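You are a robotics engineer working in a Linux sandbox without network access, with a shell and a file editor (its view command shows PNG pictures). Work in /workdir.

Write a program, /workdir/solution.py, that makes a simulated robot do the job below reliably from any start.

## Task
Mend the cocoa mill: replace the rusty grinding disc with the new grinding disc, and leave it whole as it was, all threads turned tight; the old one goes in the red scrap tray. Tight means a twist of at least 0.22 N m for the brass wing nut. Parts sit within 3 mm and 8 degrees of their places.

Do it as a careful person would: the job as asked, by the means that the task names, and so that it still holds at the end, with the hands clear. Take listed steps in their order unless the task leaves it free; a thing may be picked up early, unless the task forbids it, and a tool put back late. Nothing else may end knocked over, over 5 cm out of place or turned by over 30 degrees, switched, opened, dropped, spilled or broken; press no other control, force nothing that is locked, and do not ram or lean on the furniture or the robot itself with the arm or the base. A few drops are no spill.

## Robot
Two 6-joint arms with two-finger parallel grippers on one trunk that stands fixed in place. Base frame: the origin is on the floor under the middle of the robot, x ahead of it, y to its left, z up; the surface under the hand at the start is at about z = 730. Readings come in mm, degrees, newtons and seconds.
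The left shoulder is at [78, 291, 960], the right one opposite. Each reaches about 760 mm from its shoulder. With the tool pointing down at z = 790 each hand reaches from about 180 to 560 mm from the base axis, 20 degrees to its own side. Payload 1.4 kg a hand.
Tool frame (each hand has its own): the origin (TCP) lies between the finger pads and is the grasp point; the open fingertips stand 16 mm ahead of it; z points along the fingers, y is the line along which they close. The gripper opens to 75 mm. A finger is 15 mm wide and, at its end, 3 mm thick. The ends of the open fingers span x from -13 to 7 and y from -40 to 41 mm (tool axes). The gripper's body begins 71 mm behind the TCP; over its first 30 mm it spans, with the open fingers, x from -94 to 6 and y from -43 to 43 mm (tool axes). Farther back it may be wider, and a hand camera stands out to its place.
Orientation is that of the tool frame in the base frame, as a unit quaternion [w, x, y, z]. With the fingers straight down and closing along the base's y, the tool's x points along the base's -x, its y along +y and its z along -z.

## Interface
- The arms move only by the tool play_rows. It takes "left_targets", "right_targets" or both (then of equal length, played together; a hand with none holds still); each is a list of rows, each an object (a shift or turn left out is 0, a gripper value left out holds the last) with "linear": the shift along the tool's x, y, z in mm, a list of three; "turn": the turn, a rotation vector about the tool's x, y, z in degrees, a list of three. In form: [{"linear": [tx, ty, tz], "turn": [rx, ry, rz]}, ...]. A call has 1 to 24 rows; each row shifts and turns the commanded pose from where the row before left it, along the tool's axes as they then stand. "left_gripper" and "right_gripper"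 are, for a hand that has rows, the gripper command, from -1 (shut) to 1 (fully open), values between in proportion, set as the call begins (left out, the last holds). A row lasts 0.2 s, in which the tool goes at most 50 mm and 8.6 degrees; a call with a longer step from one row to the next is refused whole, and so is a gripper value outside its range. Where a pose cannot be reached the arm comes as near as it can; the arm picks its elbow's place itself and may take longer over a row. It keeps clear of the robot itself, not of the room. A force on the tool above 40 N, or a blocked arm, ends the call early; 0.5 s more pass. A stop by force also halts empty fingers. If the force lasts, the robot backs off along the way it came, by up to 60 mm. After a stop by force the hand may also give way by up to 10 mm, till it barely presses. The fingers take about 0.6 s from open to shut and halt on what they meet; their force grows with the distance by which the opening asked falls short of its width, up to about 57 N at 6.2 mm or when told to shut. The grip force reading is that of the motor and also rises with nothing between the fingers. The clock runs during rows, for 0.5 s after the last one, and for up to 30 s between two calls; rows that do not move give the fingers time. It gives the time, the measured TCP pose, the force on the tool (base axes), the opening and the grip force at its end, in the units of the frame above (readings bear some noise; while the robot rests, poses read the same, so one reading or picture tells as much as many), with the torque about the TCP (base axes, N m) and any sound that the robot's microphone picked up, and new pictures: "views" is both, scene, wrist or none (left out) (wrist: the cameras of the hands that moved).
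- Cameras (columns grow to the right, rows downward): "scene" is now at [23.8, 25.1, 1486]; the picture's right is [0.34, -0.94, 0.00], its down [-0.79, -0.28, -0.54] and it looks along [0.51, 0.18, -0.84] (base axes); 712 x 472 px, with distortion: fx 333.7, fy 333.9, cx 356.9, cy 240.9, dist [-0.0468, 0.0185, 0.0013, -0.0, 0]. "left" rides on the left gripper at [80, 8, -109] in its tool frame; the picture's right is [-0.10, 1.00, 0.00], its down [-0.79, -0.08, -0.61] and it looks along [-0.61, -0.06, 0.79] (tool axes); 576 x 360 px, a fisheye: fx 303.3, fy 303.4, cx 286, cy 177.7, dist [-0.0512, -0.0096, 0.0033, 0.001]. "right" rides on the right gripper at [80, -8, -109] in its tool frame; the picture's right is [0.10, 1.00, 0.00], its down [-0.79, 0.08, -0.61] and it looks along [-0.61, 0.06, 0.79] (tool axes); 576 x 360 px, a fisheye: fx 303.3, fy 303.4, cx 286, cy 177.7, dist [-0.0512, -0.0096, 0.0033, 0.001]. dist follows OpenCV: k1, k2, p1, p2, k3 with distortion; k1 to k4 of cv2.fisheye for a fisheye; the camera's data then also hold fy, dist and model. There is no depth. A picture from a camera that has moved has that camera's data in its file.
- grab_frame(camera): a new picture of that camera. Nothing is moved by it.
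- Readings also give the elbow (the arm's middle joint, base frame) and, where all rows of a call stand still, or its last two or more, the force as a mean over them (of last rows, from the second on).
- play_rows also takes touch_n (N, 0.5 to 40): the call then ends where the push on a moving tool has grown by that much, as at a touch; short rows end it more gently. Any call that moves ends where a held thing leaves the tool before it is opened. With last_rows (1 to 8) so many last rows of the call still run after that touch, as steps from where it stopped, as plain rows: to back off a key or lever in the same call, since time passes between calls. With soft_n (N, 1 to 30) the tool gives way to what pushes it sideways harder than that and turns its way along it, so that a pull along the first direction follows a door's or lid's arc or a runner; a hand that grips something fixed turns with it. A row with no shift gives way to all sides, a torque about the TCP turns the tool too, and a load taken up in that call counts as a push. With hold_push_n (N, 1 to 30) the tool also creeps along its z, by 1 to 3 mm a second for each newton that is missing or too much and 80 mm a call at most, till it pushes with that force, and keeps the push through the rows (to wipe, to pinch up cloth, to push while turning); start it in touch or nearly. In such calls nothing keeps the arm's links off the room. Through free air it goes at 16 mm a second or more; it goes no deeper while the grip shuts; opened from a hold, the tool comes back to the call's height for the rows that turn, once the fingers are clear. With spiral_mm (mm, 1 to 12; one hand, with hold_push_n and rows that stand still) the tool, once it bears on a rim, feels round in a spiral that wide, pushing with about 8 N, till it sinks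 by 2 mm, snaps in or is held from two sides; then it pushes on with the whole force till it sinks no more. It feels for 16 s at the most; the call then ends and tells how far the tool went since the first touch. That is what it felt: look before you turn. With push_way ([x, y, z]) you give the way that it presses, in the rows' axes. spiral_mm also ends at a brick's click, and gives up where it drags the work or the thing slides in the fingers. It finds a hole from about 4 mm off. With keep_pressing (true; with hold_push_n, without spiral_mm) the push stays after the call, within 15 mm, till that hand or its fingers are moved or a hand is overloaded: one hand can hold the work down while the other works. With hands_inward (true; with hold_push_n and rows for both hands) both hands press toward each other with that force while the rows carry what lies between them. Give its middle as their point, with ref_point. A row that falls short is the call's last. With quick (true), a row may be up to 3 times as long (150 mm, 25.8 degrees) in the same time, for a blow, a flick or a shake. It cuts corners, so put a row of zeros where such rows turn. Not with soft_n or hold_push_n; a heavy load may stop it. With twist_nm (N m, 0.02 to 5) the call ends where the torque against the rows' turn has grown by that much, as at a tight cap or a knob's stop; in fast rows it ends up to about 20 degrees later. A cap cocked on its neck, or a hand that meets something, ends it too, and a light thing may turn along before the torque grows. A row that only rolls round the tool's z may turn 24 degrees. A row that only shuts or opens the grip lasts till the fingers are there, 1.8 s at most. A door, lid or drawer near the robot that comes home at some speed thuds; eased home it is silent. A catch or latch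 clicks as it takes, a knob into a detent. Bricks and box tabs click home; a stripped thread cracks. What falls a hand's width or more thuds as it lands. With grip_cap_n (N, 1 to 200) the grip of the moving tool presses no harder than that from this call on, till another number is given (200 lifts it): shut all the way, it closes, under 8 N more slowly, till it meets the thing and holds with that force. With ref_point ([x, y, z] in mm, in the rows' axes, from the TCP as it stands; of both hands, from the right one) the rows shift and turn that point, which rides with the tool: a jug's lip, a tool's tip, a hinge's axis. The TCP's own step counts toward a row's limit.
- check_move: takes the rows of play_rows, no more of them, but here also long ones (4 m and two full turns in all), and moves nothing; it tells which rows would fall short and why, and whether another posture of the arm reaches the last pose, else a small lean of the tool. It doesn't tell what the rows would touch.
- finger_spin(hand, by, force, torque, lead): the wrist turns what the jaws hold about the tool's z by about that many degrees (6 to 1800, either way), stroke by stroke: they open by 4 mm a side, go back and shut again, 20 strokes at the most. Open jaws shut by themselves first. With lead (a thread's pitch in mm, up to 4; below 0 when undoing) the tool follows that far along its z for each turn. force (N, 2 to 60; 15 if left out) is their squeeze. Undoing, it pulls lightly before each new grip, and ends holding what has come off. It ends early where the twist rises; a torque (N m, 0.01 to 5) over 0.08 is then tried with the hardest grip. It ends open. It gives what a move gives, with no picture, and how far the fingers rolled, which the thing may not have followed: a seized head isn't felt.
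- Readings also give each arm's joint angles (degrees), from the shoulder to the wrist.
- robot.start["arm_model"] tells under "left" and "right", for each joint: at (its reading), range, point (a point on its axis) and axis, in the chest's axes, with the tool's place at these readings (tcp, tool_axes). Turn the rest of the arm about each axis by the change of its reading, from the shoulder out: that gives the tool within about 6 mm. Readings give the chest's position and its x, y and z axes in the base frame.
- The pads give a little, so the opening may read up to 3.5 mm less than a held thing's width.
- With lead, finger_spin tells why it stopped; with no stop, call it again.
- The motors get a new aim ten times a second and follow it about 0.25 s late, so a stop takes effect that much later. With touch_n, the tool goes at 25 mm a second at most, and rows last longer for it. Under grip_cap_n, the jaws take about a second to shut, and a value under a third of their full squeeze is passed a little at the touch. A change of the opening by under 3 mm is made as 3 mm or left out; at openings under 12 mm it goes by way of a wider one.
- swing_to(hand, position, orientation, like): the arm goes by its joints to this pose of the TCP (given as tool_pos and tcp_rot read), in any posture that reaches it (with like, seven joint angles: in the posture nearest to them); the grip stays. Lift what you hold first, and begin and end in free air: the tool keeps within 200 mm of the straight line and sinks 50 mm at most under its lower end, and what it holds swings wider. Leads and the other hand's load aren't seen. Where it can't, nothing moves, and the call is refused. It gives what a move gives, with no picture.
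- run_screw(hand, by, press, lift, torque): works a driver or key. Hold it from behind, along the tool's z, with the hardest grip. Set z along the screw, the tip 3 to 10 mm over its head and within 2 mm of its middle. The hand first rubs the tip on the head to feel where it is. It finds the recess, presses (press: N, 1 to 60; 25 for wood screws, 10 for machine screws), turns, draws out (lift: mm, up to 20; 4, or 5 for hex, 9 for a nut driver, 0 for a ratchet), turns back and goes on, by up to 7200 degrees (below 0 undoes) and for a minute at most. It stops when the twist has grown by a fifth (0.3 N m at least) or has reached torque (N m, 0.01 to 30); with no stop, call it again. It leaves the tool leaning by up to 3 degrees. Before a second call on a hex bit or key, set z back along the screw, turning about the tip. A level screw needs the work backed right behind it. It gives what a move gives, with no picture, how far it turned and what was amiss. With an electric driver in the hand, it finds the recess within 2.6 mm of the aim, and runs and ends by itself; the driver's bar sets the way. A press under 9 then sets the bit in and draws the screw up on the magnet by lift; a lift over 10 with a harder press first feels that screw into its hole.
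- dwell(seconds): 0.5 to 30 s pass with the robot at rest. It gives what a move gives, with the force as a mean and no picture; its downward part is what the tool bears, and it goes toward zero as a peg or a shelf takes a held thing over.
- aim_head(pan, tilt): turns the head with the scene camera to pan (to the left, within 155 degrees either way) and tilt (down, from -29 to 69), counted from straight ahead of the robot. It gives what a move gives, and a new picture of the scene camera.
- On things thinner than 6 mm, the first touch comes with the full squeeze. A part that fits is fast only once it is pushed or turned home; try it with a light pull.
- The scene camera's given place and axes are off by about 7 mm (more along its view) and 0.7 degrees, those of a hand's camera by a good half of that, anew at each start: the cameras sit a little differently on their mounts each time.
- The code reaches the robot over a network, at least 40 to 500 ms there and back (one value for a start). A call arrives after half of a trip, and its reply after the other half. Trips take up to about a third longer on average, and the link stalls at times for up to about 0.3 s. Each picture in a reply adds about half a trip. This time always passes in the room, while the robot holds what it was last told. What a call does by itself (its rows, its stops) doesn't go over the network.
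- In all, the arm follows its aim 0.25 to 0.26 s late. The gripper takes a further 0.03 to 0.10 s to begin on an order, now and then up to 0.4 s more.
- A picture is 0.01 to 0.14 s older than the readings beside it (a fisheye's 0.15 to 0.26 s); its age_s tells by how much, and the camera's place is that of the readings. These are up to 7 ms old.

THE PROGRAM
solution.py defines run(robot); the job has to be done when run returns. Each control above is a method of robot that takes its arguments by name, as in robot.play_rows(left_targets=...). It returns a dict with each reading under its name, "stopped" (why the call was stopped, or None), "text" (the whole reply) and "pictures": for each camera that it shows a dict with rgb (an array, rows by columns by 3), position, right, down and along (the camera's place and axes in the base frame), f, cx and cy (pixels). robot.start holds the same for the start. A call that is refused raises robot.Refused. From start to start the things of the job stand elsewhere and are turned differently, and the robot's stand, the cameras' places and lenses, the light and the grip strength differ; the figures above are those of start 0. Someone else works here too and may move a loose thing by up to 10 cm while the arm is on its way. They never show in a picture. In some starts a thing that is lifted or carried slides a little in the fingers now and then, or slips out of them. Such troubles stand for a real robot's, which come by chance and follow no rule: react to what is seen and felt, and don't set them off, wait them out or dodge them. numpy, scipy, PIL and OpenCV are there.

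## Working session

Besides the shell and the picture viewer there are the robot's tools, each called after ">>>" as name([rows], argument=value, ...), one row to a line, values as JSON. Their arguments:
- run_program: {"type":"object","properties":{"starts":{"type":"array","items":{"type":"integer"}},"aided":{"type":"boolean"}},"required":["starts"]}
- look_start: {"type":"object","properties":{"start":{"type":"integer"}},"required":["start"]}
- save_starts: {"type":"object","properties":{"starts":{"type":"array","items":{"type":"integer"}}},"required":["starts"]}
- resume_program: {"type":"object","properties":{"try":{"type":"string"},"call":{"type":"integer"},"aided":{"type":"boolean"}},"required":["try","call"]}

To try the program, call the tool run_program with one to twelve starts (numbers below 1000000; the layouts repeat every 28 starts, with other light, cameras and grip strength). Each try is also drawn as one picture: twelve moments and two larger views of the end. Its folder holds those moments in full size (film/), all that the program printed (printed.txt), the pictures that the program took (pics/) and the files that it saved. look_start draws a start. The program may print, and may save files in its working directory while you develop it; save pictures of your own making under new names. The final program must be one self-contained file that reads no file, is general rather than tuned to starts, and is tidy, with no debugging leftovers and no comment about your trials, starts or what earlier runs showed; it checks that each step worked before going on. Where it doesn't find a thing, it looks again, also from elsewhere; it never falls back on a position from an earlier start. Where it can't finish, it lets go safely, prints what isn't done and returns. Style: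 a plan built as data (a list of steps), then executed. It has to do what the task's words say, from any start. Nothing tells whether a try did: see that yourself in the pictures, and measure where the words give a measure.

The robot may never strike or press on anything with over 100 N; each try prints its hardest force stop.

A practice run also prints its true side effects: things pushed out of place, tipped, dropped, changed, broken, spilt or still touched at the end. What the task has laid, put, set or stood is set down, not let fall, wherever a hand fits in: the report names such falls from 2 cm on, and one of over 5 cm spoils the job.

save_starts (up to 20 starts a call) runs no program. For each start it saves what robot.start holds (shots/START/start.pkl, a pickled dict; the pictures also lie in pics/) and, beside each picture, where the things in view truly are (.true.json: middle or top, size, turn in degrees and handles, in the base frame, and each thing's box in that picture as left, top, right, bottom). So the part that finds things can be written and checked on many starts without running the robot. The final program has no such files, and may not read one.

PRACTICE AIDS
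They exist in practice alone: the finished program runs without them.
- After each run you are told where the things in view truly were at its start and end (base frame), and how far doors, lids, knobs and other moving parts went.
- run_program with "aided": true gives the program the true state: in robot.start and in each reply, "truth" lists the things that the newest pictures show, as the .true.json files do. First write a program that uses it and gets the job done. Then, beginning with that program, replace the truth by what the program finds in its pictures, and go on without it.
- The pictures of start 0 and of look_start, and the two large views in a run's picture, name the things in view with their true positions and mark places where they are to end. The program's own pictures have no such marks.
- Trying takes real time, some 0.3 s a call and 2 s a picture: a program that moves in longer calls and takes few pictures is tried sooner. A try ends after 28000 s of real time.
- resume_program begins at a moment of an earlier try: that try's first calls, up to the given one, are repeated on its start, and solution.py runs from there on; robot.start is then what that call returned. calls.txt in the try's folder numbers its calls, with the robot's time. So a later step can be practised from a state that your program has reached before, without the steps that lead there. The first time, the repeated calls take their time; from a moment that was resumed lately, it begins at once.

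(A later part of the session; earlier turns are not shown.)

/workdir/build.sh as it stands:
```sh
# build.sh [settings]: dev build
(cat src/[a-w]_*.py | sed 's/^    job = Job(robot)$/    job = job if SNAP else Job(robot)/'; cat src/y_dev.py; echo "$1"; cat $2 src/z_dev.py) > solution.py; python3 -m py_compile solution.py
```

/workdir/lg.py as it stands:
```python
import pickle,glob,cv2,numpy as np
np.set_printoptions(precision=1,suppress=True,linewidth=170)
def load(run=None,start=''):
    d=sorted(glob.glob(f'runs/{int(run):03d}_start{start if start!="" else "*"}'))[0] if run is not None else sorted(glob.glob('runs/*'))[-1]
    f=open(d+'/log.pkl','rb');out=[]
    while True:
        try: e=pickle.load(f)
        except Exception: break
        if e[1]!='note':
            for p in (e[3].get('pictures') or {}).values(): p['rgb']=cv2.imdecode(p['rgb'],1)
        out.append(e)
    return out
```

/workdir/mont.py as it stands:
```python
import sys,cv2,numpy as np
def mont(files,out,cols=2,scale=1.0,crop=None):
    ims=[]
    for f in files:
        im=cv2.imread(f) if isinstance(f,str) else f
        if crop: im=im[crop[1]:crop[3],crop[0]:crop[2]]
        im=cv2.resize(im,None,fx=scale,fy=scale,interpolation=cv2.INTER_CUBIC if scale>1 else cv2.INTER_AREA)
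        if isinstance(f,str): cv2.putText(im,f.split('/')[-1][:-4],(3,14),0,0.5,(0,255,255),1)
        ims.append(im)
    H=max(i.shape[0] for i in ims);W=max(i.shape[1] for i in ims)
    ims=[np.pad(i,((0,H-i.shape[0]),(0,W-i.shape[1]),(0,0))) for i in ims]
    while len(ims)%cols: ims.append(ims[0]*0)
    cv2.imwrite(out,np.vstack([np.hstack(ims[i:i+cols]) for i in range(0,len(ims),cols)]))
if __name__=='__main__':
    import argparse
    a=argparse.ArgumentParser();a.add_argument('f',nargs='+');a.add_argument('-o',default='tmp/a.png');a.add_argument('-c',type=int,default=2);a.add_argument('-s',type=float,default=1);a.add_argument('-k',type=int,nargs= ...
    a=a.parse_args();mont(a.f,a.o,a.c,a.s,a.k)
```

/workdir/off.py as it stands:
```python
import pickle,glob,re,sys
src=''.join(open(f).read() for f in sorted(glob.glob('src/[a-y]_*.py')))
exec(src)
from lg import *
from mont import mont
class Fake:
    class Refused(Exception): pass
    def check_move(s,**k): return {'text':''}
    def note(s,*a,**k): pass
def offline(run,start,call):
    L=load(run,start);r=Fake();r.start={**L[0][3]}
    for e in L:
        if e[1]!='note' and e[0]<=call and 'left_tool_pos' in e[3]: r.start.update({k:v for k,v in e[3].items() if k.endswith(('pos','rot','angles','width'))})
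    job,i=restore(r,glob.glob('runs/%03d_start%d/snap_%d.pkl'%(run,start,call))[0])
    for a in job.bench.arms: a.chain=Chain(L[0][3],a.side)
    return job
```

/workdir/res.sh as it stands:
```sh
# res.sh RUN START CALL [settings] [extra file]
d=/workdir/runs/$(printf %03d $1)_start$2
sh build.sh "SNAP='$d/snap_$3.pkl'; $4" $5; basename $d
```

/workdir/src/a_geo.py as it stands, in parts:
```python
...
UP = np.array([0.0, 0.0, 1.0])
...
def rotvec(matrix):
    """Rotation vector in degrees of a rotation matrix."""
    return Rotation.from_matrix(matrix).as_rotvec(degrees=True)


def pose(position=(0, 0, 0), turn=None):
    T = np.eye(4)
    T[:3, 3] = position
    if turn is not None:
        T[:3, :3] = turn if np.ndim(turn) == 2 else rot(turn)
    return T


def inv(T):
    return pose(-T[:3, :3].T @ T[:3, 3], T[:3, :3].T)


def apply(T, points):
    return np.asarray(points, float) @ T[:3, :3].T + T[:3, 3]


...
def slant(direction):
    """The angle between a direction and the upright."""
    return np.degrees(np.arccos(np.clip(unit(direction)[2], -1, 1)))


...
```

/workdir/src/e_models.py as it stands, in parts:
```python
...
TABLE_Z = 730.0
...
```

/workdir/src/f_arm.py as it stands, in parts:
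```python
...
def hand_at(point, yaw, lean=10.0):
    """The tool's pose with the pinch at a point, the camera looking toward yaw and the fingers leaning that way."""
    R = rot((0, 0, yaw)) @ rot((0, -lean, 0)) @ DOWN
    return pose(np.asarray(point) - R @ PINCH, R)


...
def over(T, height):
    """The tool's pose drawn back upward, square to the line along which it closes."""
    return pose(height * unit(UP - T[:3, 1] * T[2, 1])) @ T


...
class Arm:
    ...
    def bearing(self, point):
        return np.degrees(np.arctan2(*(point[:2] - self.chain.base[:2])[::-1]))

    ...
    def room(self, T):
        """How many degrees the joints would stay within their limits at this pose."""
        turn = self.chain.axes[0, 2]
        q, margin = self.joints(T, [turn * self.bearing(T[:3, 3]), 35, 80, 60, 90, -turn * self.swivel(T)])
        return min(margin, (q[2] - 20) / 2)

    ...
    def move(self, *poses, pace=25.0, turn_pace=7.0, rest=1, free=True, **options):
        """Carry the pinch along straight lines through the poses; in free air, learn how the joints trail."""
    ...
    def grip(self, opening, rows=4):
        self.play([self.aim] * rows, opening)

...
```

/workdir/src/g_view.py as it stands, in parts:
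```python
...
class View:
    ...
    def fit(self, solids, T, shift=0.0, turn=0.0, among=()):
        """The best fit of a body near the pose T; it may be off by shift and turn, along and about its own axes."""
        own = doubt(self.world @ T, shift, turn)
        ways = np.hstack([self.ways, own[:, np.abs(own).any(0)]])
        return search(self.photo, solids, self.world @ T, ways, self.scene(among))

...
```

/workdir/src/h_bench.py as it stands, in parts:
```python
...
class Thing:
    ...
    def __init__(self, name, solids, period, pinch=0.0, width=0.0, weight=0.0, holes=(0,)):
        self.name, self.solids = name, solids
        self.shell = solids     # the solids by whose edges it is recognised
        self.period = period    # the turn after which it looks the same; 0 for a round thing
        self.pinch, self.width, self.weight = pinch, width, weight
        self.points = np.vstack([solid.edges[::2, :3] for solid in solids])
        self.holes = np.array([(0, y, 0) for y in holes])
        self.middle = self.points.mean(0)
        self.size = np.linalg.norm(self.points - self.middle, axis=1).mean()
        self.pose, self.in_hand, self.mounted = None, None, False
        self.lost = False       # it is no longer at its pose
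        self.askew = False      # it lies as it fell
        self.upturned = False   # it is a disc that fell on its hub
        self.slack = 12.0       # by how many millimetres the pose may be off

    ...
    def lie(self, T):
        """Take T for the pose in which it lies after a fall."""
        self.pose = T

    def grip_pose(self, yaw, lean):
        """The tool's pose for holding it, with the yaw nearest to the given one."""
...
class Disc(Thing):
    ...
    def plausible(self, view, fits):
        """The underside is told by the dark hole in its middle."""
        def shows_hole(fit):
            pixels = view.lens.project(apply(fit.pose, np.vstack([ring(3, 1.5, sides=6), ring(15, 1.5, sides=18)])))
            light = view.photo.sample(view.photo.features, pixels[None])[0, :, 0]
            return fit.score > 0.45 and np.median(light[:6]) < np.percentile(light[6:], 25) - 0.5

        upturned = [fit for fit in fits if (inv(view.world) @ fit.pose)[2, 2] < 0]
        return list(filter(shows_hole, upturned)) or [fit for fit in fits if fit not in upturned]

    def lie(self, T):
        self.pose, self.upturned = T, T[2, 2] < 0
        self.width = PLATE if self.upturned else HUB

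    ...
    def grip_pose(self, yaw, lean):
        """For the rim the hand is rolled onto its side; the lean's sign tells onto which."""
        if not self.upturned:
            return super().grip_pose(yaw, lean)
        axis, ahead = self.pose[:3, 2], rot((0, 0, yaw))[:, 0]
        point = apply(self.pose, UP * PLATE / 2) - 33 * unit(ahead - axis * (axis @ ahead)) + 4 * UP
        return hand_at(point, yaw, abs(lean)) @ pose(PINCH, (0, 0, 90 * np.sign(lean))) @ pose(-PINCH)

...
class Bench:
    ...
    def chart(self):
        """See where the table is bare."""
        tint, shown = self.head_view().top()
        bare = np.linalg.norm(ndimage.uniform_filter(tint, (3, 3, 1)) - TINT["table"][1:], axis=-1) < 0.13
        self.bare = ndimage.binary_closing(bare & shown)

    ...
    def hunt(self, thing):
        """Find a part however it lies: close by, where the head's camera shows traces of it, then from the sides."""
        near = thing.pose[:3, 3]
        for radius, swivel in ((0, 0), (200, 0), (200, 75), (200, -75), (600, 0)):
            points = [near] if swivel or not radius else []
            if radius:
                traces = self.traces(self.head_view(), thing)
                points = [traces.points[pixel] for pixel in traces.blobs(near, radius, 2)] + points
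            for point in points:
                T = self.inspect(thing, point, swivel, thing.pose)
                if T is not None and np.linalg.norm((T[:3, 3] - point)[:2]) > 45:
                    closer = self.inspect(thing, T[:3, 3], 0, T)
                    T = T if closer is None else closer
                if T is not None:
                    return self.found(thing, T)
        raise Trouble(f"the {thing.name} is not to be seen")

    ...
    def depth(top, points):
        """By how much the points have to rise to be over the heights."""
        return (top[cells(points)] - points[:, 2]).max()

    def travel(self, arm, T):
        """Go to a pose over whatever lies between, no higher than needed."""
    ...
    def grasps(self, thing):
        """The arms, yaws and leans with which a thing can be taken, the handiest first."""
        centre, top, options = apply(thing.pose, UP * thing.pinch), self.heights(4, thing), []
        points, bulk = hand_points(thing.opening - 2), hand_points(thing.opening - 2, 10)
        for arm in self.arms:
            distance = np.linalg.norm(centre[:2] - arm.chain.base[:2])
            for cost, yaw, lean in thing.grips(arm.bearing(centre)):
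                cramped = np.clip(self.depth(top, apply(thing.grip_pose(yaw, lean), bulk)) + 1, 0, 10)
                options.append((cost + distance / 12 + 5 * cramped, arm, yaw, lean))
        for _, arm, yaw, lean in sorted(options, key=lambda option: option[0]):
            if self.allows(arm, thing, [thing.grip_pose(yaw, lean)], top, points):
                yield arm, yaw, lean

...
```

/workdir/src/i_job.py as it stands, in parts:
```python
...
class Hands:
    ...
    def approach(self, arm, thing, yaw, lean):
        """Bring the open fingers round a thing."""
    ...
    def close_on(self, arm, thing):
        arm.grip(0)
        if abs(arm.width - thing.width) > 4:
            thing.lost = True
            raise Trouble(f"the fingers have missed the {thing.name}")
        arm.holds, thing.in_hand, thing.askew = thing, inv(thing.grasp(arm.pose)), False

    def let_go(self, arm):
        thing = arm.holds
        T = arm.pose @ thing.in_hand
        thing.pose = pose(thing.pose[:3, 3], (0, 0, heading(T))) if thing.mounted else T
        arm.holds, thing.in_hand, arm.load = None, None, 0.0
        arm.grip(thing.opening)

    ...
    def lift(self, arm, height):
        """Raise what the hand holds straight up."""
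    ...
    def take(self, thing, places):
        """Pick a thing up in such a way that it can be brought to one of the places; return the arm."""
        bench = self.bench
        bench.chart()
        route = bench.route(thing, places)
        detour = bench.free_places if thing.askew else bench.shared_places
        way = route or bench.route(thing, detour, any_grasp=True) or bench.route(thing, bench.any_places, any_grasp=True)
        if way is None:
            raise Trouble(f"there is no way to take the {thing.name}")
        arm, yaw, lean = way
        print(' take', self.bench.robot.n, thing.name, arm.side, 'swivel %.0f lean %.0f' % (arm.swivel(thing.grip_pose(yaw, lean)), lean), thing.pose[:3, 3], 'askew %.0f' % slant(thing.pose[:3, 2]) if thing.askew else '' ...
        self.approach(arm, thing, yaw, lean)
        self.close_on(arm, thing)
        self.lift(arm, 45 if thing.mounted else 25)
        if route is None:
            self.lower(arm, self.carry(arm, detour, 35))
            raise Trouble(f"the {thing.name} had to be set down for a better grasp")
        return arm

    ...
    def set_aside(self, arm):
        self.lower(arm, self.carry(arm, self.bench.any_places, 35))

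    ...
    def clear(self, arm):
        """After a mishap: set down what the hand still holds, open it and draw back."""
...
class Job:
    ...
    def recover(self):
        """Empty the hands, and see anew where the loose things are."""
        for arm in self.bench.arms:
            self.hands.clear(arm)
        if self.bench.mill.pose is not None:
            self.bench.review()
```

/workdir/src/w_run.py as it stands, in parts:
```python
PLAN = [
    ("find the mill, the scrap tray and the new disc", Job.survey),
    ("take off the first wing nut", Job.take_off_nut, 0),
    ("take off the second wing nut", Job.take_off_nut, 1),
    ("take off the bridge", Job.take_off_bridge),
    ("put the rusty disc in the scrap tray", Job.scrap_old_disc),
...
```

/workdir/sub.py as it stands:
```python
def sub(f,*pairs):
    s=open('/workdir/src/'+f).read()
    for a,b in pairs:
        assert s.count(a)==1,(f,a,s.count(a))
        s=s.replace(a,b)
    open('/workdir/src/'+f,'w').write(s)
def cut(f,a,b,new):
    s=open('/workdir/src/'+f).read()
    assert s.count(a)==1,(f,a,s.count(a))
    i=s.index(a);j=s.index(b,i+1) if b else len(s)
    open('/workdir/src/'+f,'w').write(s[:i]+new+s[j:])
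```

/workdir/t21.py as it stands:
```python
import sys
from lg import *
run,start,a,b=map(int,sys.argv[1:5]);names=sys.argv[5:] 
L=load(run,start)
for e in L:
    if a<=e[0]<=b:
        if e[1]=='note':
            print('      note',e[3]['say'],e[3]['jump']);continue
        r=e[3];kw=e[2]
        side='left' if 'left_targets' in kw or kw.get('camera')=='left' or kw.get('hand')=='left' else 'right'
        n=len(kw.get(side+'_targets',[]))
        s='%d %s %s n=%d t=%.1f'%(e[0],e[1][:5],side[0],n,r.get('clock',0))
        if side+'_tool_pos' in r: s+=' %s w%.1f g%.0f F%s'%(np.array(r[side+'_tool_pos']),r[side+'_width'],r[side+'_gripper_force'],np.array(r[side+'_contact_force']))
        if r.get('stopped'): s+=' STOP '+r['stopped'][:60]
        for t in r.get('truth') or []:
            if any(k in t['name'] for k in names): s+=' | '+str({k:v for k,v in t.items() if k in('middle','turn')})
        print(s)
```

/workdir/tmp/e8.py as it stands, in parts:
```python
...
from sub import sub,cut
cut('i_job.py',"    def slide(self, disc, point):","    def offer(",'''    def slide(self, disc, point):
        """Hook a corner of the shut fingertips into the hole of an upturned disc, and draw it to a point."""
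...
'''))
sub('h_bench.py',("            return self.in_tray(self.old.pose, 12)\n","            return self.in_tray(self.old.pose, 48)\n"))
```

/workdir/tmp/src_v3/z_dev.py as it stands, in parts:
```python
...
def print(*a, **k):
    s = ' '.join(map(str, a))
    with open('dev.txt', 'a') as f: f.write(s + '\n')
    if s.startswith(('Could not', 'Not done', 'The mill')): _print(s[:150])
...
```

```bash
cd /workdir && cat > tmp/e9.py <<'EOF'
import sys; sys.path.insert(0,'/workdir')
from sub import sub,cut
sub('h_bench.py',('''        upturned = [fit for fit in fits if (inv(view.world) @ fit.pose)[2, 2] < 0]
        return list(filter(shows_hole, upturned)) or [fit for fit in fits if fit not in upturned]
''','''        tilts = {fit: slant((inv(view.world) @ fit.pose)[:3, 2]) for fit in fits}
        upturned = [fit for fit in fits if tilts[fit] > 90 and shows_hole(fit)]
        best = max((fit.score for fit in upturned), default=0)
        flat = [fit for fit in upturned if tilts[fit] > 170 and fit.score > best - 0.1]
        return flat or upturned or [fit for fit in fits if tilts[fit] < 90]
'''),('"""The underside is told by the dark hole in its middle."""','"""The underside is told by the dark hole in its middle; of a circle\'s two tilts, the flat one is likelier."""'))
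EOF
python3 tmp/e9.py; cat > src/x11.py <<'EOF'
def upturn(job):
    b,h=job.bench,job.hands;d=b.new
    def truth(): return [(t['centre'],t['tilt']) for t in b.robot.truth if 'new' in t['name']]
    for _ in range(3):
        b.chart();arm=b.arms[1];yaw=arm.bearing(d.pose[:3,3])
        lean=next(l for l in (-30,-20,-10,0) if arm.room(over(d.grip_pose(yaw,l),45))>2)
        h.approach(arm,d,yaw,lean);h.close_on(arm,d);h.lift(arm,25)
        p=np.array([*SPOT,TABLE_Z+125.]);b.travel(arm,hand_at(p,arm.bearing(p),40));arm.move(hand_at(p,arm.bearing(p),108+lean))
        arm.grip(75);h.let_go(arm);d.lost=True;arm.move(hand_at(p+UP*30,arm.bearing(p),30))
        job.recover();print('The mill: drop',d.pose[:3,3],slant(d.pose[:3,2]),truth())
        if d.askew: break
def flip(job):
    b,h=job.bench,job.hands;d=b.new
    if d.askew: h.set_aside(h.take(d,b.free_places))
    print('The mill: now',d.pose[:3,3],slant(d.pose[:3,2]),[(t['centre'],t['tilt']) for t in b.robot.truth if 'new' in t['name']])
PLAN[STEP:]=[('upturn',upturn),('flip',flip)]
ATTEMPTS=4
EOF
ls runs/024_start13/snap*; sh res.sh 24 13 12 "STEP=1;SPOT=(490,-170)" src/x11.py
```

```text
runs/024_start13/snap_0.pkl
runs/024_start13/snap_12.pkl
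runs/024_start13/snap_165.pkl
runs/024_start13/snap_311.pkl
runs/024_start13/snap_345.pkl
024_start13
```

>>> resume_program(try="024_start13", call=12, aided=true)

```text
start 13: the program ran to its end; ended at 169 s after 67 calls; force stops 0; side effects: none; picture: runs/028_start13/film.png
truly, at the start (base frame, mm): new grinding disc middle [490.0, -177.0, 742.0], turned -56.0 degrees; mill bridge middle [440.0, -39.0, 819.0], turned -90.0 degrees; brass wing nut middle [440.0, 25.0, 830.0], turned -90.0 degrees; brass wing nut middle [440.0, -103.0, 830.0], turned -90.0 degrees; rusty grinding disc middle [440.0, -39.0, 788.0], turned -90.0 degrees; red scrap tray top [440.0, 136.0, 734.0], turned -90.0 degrees; quince paste middle [340.0, -269.0, 739.0], turned 174.0 degrees; red scrap tray middle [440.0, 136.0, 741.0], turned -90.0 degrees; pink gift box left inner wall middle [370.0, -346.0, 731.0], turned to 0.0 degrees (shut 90.0, open 0.0); amaranth bar middle [480.0, -279.0, 739.0], turned -173.0 degrees; pink gift box left wall top middle [370.0, -374.0, 731.0], turned to 0.0 degrees (shut 90.0, open 0.0); pink gift box left front ear middle [292.0, -407.0, 731.0], turned to -0.0 degrees (shut 90.0, open 0.0); pink gift box left outer wall middle [370.0, -402.0, 731.0], turned to -0.0 degrees (shut 90.0, open 0.0); pink gift box left back ear middle [448.0, -407.0, 731.0], turned to 0.0 degrees (shut 90.0, open 0.0); pink gift box front wall middle [291.0, -514.0, 731.0], turned to 0.0 degrees (shut 90.0, open 0.0); pink gift box left lid wing middle [530.0, -417.0, 731.0], turned to 0.0 degrees (shut 90.0, open 0.0)
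truly, at the end (base frame, mm): new grinding disc middle [317.0, -4.0, 742.0], turned -22.0 degrees; mill bridge middle [440.0, -39.0, 819.0], turned -90.0 degrees; brass wing nut middle [440.0, 25.0, 830.0], turned -90.0 degrees; brass wing nut middle [440.0, -103.0, 830.0], turned -90.0 degrees; rusty grinding disc middle [440.0, -39.0, 788.0], turned -90.0 degrees; red scrap tray top [440.0, 136.0, 734.0], turned -90.0 degrees; red scrap tray middle [440.0, 136.0, 741.0], turned -90.0 degrees; quince paste middle [340.0, -269.0, 739.0], turned 174.0 degrees; amaranth bar middle [480.0, -279.0, 739.0], turned -173.0 degrees; pink gift box left inner wall middle [370.0, -346.0, 731.0], turned to 0.0 degrees (shut 90.0, open 0.0); pink gift box left wall top middle [370.0, -374.0, 731.0], turned to 0.0 degrees (shut 90.0, open 0.0); pink gift box left outer wall middle [370.0, -402.0, 731.0], turned to -0.0 degrees (shut 90.0, open 0.0); pink gift box left front ear middle [292.0, -407.0, 731.0], turned to -0.0 degrees (shut 90.0, open 0.0); pink gift box left back ear middle [448.0, -407.0, 731.0], turned to 0.0 degrees (shut 90.0, open 0.0); cocoa mill leaflet middle [753.0, -24.0, 863.0], turned -85.0 degrees
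truly, parts that move: pink gift box left inner wall turns from 90 (shut) to 0 (open) degrees: 0 at the start, 0 to 0 on the way, 0 at the end; pink gift box left wall top turns from 90 (shut) to 0 (open) degrees: 0 at the start, 0 to 0 on the way, 0 at the end; pink gift box left front ear turns from 90 (shut) to 0 (open) degrees: -0 at the start, -0 to -0 on the way, -0 at the end; pink gift box left outer wall turns from 90 (shut) to 0 (open) degrees: -0 at the start, -0 to -0 on the way, -0 at the end; pink gift box left back ear turns from 90 (shut) to 0 (open) degrees: 0 at the start, 0 to 0 on the way, 0 at the end; pink gift box front wall turns from 90 (shut) to 0 (open) degrees: 0 at the start, 0 to 0 on the way, 0 at the end; pink gift box left lid wing turns from 90 (shut) to 0 (open) degrees: 0 at the start, 0 to 0 on the way, 0 at the end; pink gift box right front ear turns from 90 (shut) to 0 (open) degrees: -0 at the start, -0 to -0 on the way, -0 at the end
Could not upturn: a pose is out of reach
Could not upturn: the arm could not reach a pose
Could not upturn: the arm could not reach a pose
Could not upturn: the arm could not reach a pose
Not done: upturn; flip
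```

```bash
cd /workdir && grep -v review runs/028_start13/dev.txt | cut -c1-190
```

```text
== step 1 upturn call 12
Could not upturn: a pose is out of reach
   at call 32
 lowered new disc [2.6 3.6 1.2] [ 2.6  3.5 11.1] tilt 0 lean 12
Could not upturn: the arm could not reach a pose
   at call 59
Could not upturn: the arm could not reach a pose
   at call 69
Could not upturn: the arm could not reach a pose
   at call 79
Not done: upturn; flip
```

```bash
cd /workdir && python3 t21.py 28 13 28 33 | cut -c1-130; python3 t21.py 28 13 55 60 | cut -c1-130; python3 - <<'EOF'
from lg import *
L=load(28,13)
for e in L:
    if e[0]==59 and e[1]!='note': print(e[3]['text'][:700])
EOF
cat > t30.py <<'EOF'
from off import *
np.set_printoptions(precision=0,suppress=True,linewidth=170)
job=offline(24,13,12);b=job.bench;arm=b.arms[1]
for x,y in ((330,-100),(400,-170),(490,-170),(560,-200),(620,-250)):
    p=np.array([x,y,752.]);print(x,y,np.linalg.norm(p[:2]-arm.chain.base[:2]).round(),[(l,round(arm.room(hand_at(p,arm.bearing(p),l)))) for l in (45,55,65,80)],[(l,round(arm.room(hand_at(p+UP*100,arm.bearing(p),l)))) for l in (55,65,80,95,110)])
    b.new.lie(pose((x,y,754),(180,0,0)));print('   ',[(s,[round(arm.room(b.new.grip_pose(arm.bearing(p)+s,l))) for l in (55,-55,47,-47)]) for s in (0,30,60,75)])
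EOF
python3 t30.py
```

```text
28 grab_ r n=0 t=0.0
      note 0.70/540 new disc 0.65 [-1.1  0.  -0. ]
29 play_ r n=4 t=54.8 [ 482.  -178.7  755.1] w29.2 g60 F[-8.7 -1.5  3.5]
30 play_ r n=8 t=57.1 [ 482.2 -179.6  777.6] w29.2 g60 F[ 8.9  3.7 -5.9]
31 grab_ r n=0 t=0.0
      note 0.71/633 held 0.67 [ 0.4  0.2 -1.3]
32 play_ r n=12 t=61.6 [ 494.  -179.2  858.8] w29.2 g60 F[ 5.8  3.1 -4.1]
33 play_ r n=3 t=62.9 [ 493.9 -179.4  858.8] w29.2 g60 F[ 4.4  2.4 -4.5]
55 aim_h r n=0 t=106.6 [ 258.6 -406.1  957.5] w52.4 g0 F[-0.9  1.1  1. ]
56 grab_ r n=0 t=0.0
57 play_ r n=2 t=108.9 [ 258.6 -406.   957.5] w52.4 g0 F[ 0.2 -0.6  0.1]
58 play_ r n=24 t=114.5 [ 293.3 -158.8  860.2] w52.4 g0 F[-2.8 -3.4 -1.1]
59 play_ r n=18 t=118.1 [313.8 -17.5 846. ] w52.4 g0 F[-6.2 -7.4 -0.1]
60 play_ r n=24 t=123.8 [ 276.9 -273.   920.7] w52.4 g0 F[3.8 2.1 0.8]
clock: 118.1
left_tool_pos: [255.9, 399.1, 954.9]
left_tcp_rot: [0.082, -0.172, 0.982, 0.016]
left_contact_force: [0.3, 0.6, 0.3]
left_wrist_torque: [0.0, 0.06, -0.01]
left_width: 75.2
left_gripper_force: 0.0
left_joint angles: [-26.2, -10.6, 0.0, 119.0, 62.1, 89.1, -6.3]
left_elbow: [33.9, 287.0, 1218.9]
right_tool_pos: [313.8, -17.5, 846.0]
right_tcp_rot: [-0.142, -0.431, 0.888, -0.077]
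right_contact_force: [-6.2, -7.4, -0.1]
right_wrist_torque: [0.03, -0.13, -0.03]
right_width: 52.4
right_gripper_force: 0.0
right_joint angles: [49.1, 59.6, 0.0, 51.9, 87.0, 91.7, -2.4]
right_elbow: [222.0, -113.1, 1093.9]
right hand out of reach, approached as far as the arm can: row 14 (row 14: joint 4 at
330 -100 336.0 [(45, 20), (55, 13), (65, -13), (80, -51)] [(55, 16), (65, 7), (80, -22), (95, -67), (110, -86)]
    [(0, [-10, -10, 7, 7]), (30, [23, -4, 25, -5]), (60, [33, -64, 41, -59]), (75, [35, -90, 41, -82])]
400 -170 364.0 [(45, 26), (55, 19), (65, -4), (80, -40)] [(55, 22), (65, 13), (80, -12), (95, -54), (110, -76)]
    [(0, [1, 1, 13, 13]), (30, [28, -2, 30, -4]), (60, [33, -59, 41, -55]), (75, [35, -86, 38, -79])]
490 -170 449.0 [(45, 48), (55, 39), (65, 17), (80, -15)] [(55, 42), (65, 33), (80, 6), (95, -27), (110, -51)]
    [(0, [22, 23, 32, 32]), (30, [46, 2, 50, -1]), (60, [34, -48, 35, -47]), (75, [21, -76, 23, -71])]
560 -200 510.0 [(45, 45), (55, 49), (65, 28), (80, -1)] [(55, 49), (65, 48), (80, 16), (95, -13), (110, -36)]
    [(0, [32, 32, 33, 33]), (30, [47, 3, 45, 1]), (60, [25, -43, 25, -43]), (75, [-69, -71, -36, -67])]
620 -250 562.0 [(45, 37), (55, 42), (65, 38), (80, 10)] [(55, 41), (65, 46), (80, 24), (95, -3), (110, -24)]
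    [(0, [31, 31, 32, 32]), (30, [39, 4, 37, 1]), (60, [11, -39, 9, -40]), (75, [-74, -68, -238, -64])]
```

```bash
cd /workdir && sed -i 's/108+lean))/min(84,110+lean)));print("lean",lean)/' src/x11.py && sh res.sh 24 13 12 "STEP=1;SPOT=(580,-190);STOP=True" src/x11.py
```

```text
024_start13
```

>>> resume_program(try="024_start13", call=12, aided=true)

```text
start 13: the program ran to its end; ended at 178 s after 78 calls; force stops 0; side effects: none; picture: runs/029_start13/film.png
truly, at the start (base frame, mm): new grinding disc middle [490.0, -177.0, 742.0], turned -56.0 degrees; mill bridge middle [440.0, -39.0, 819.0], turned -90.0 degrees; brass wing nut middle [440.0, 25.0, 830.0], turned -90.0 degrees; brass wing nut middle [440.0, -103.0, 830.0], turned -90.0 degrees; rusty grinding disc middle [440.0, -39.0, 788.0], turned -90.0 degrees; red scrap tray top [440.0, 136.0, 734.0], turned -90.0 degrees; quince paste middle [340.0, -269.0, 739.0], turned 174.0 degrees; red scrap tray middle [440.0, 136.0, 741.0], turned -90.0 degrees; pink gift box left inner wall middle [370.0, -346.0, 731.0], turned to 0.0 degrees (shut 90.0, open 0.0); amaranth bar middle [480.0, -279.0, 739.0], turned -173.0 degrees; pink gift box left wall top middle [370.0, -374.0, 731.0], turned to 0.0 degrees (shut 90.0, open 0.0); pink gift box left front ear middle [292.0, -407.0, 731.0], turned to -0.0 degrees (shut 90.0, open 0.0); pink gift box left outer wall middle [370.0, -402.0, 731.0], turned to -0.0 degrees (shut 90.0, open 0.0); pink gift box left back ear middle [448.0, -407.0, 731.0], turned to 0.0 degrees (shut 90.0, open 0.0); pink gift box front wall middle [291.0, -514.0, 731.0], turned to 0.0 degrees (shut 90.0, open 0.0); pink gift box left lid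 wing middle [530.0, -417.0, 731.0], turned to 0.0 degrees (shut 90.0, open 0.0)
truly, at the end (base frame, mm): new grinding disc middle [326.0, -23.0, 742.0], turned -144.0 degrees; mill bridge middle [440.0, -39.0, 819.0], turned -90.0 degrees; brass wing nut middle [440.0, 25.0, 830.0], turned -90.0 degrees; brass wing nut middle [440.0, -103.0, 830.0], turned -90.0 degrees; rusty grinding disc middle [440.0, -39.0, 788.0], turned -90.0 degrees; red scrap tray top [440.0, 136.0, 734.0], turned -90.0 degrees; red scrap tray middle [440.0, 136.0, 741.0], turned -90.0 degrees; quince paste middle [340.0, -269.0, 739.0], turned 174.0 degrees; amaranth bar middle [479.0, -282.0, 739.0], turned -176.0 degrees; pink gift box left inner wall middle [370.0, -346.0, 731.0], turned to 0.0 degrees (shut 90.0, open 0.0); cocoa mill leaflet middle [753.0, -24.0, 863.0], turned -85.0 degrees
truly, parts that move: pink gift box left inner wall turns from 90 (shut) to 0 (open) degrees: 0 at the start, 0 to 0 on the way, 0 at the end; pink gift box left wall top turns from 90 (shut) to 0 (open) degrees: 0 at the start, 0 to 0 on the way, 0 at the end; pink gift box left front ear turns from 90 (shut) to 0 (open) degrees: -0 at the start, -0 to -0 on the way, -0 at the end; pink gift box left outer wall turns from 90 (shut) to 0 (open) degrees: -0 at the start, -0 to -0 on the way, -0 at the end; pink gift box left back ear turns from 90 (shut) to 0 (open) degrees: 0 at the start, 0 to 0 on the way, 0 at the end; pink gift box front wall turns from 90 (shut) to 0 (open) degrees: 0 at the start, 0 to 0 on the way, 0 at the end; pink gift box left lid wing turns from 90 (shut) to 0 (open) degrees: 0 at the start, 0 to 0 on the way, 0 at the end; pink gift box right front ear turns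 from 90 (shut) to 0 (open) degrees: -0 at the start, -0 to -0 on the way, -0 at the end
The mill: drop [ 515.3 -206.8  753. ] 179.39432719053508 [([523.0, -215.0, 742.0], 180)]
Could not flip: the new disc had to be set down for a better grasp
```

```bash
cd /workdir && grep -v review runs/029_start13/dev.txt | cut -c1-190
```

```text
== step 1 upturn call 12
lean -10
  hunt 39 new disc [ 602.8 -184.5  879.6] | 1.02 0.53 2159 0.58 [ 519.6 -202.5  743.3] tilt 8 True
  hunt 42 new disc [ 519.6 -202.5  743.3] | 1.27 0.77 3653 0.42 [ 515.3 -206.8  753. ] tilt 179 True
The mill: drop [ 515.3 -206.8  753. ] 179.39432719053508 [([523.0, -215.0, 742.0], 180)]
== step 2 flip call 42
 take 55 new disc right swivel 106 lean -55 [ 515.3 -206.8  753. ] askew 179
  rim 68 [  3.9  -5.2 -10. ] [-1.8 -1.9  3.3] [ 516.4 -209.1  754.2] 179.58304829340483
  rim 70 [ 0.2 -1.2  1.1] [-0.9 -1.9  3.9] [ 516.1 -208.8  754.3] 179.55085970803765
  rim 72 [-1.   1.4 -0.7] [ 0.8 -2.3  4.4] [ 516.1 -209.   754.4] 179.63335463241876
 lowered new disc [8.5 3.8 2.7] [8.2 3.5 8.1] tilt 21 lean 69
  hunt 90 new disc [315.8 -14.4 730. ] | 1.20 0.70 6805 0.83 [316.5 -14.7 732.5] tilt 0 True
Could not flip: the new disc had to be set down for a better grasp
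   at call 90
== step 2 flip call 90
```

```bash
cd /workdir && cat > tmp/e10.py <<'EOF'
import sys; sys.path.insert(0,'/workdir')
from sub import sub,cut
sub('h_bench.py',
("        self.slack = 12.0 ","        self.failed = []        # the tool's poses with which it could not be picked up\n        self.slack = 12.0 "),
('''                cramped = np.clip(self.depth(top, apply(thing.grip_pose(yaw, lean), bulk)) + 1, 0, 10)
                options.append((cost + distance / 12 + 5 * cramped, arm, yaw, lean))
''','''                T = thing.grip_pose(yaw, lean)
                cramped = np.clip(self.depth(top, apply(T, bulk)) + 1, 0, 10)
                failures = sum(np.linalg.norm(rotvec(T[:3, :3] @ F[:3, :3].T)) < 12 for F in thing.failed)
                options.append((cost + distance / 12 + 5 * cramped + 15 * failures, arm, yaw, lean))
'''),
('''        near = thing.pose[:3, 3]
        for radius, swivel in ((0, 0), (200, 0), (200, 75), (200, -75), (600, 0)):
            points = [near] if swivel or not radius else []
''','''        near, first = thing.pose[:3, 3], (0, 50, -50)[len(thing.failed) % 3]
        for radius, swivel in ((0, first), (200, 0), (200, 75), (200, -75), (600, 0)):
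            points = [near] if swivel or not radius else []
'''))
sub('i_job.py',('''        self.approach(arm, thing, yaw, lean)
        self.close_on(arm, thing)
        self.lift(arm, 45 if thing.mounted else 25)
''','''        thing.failed.append(thing.grip_pose(yaw, lean))
        self.approach(arm, thing, yaw, lean)
        self.close_on(arm, thing)
        self.lift(arm, 45 if thing.mounted else 25)
        thing.failed.clear()
'''))
EOF
python3 tmp/e10.py; sh build.sh ""
```

```text
(no output)
```

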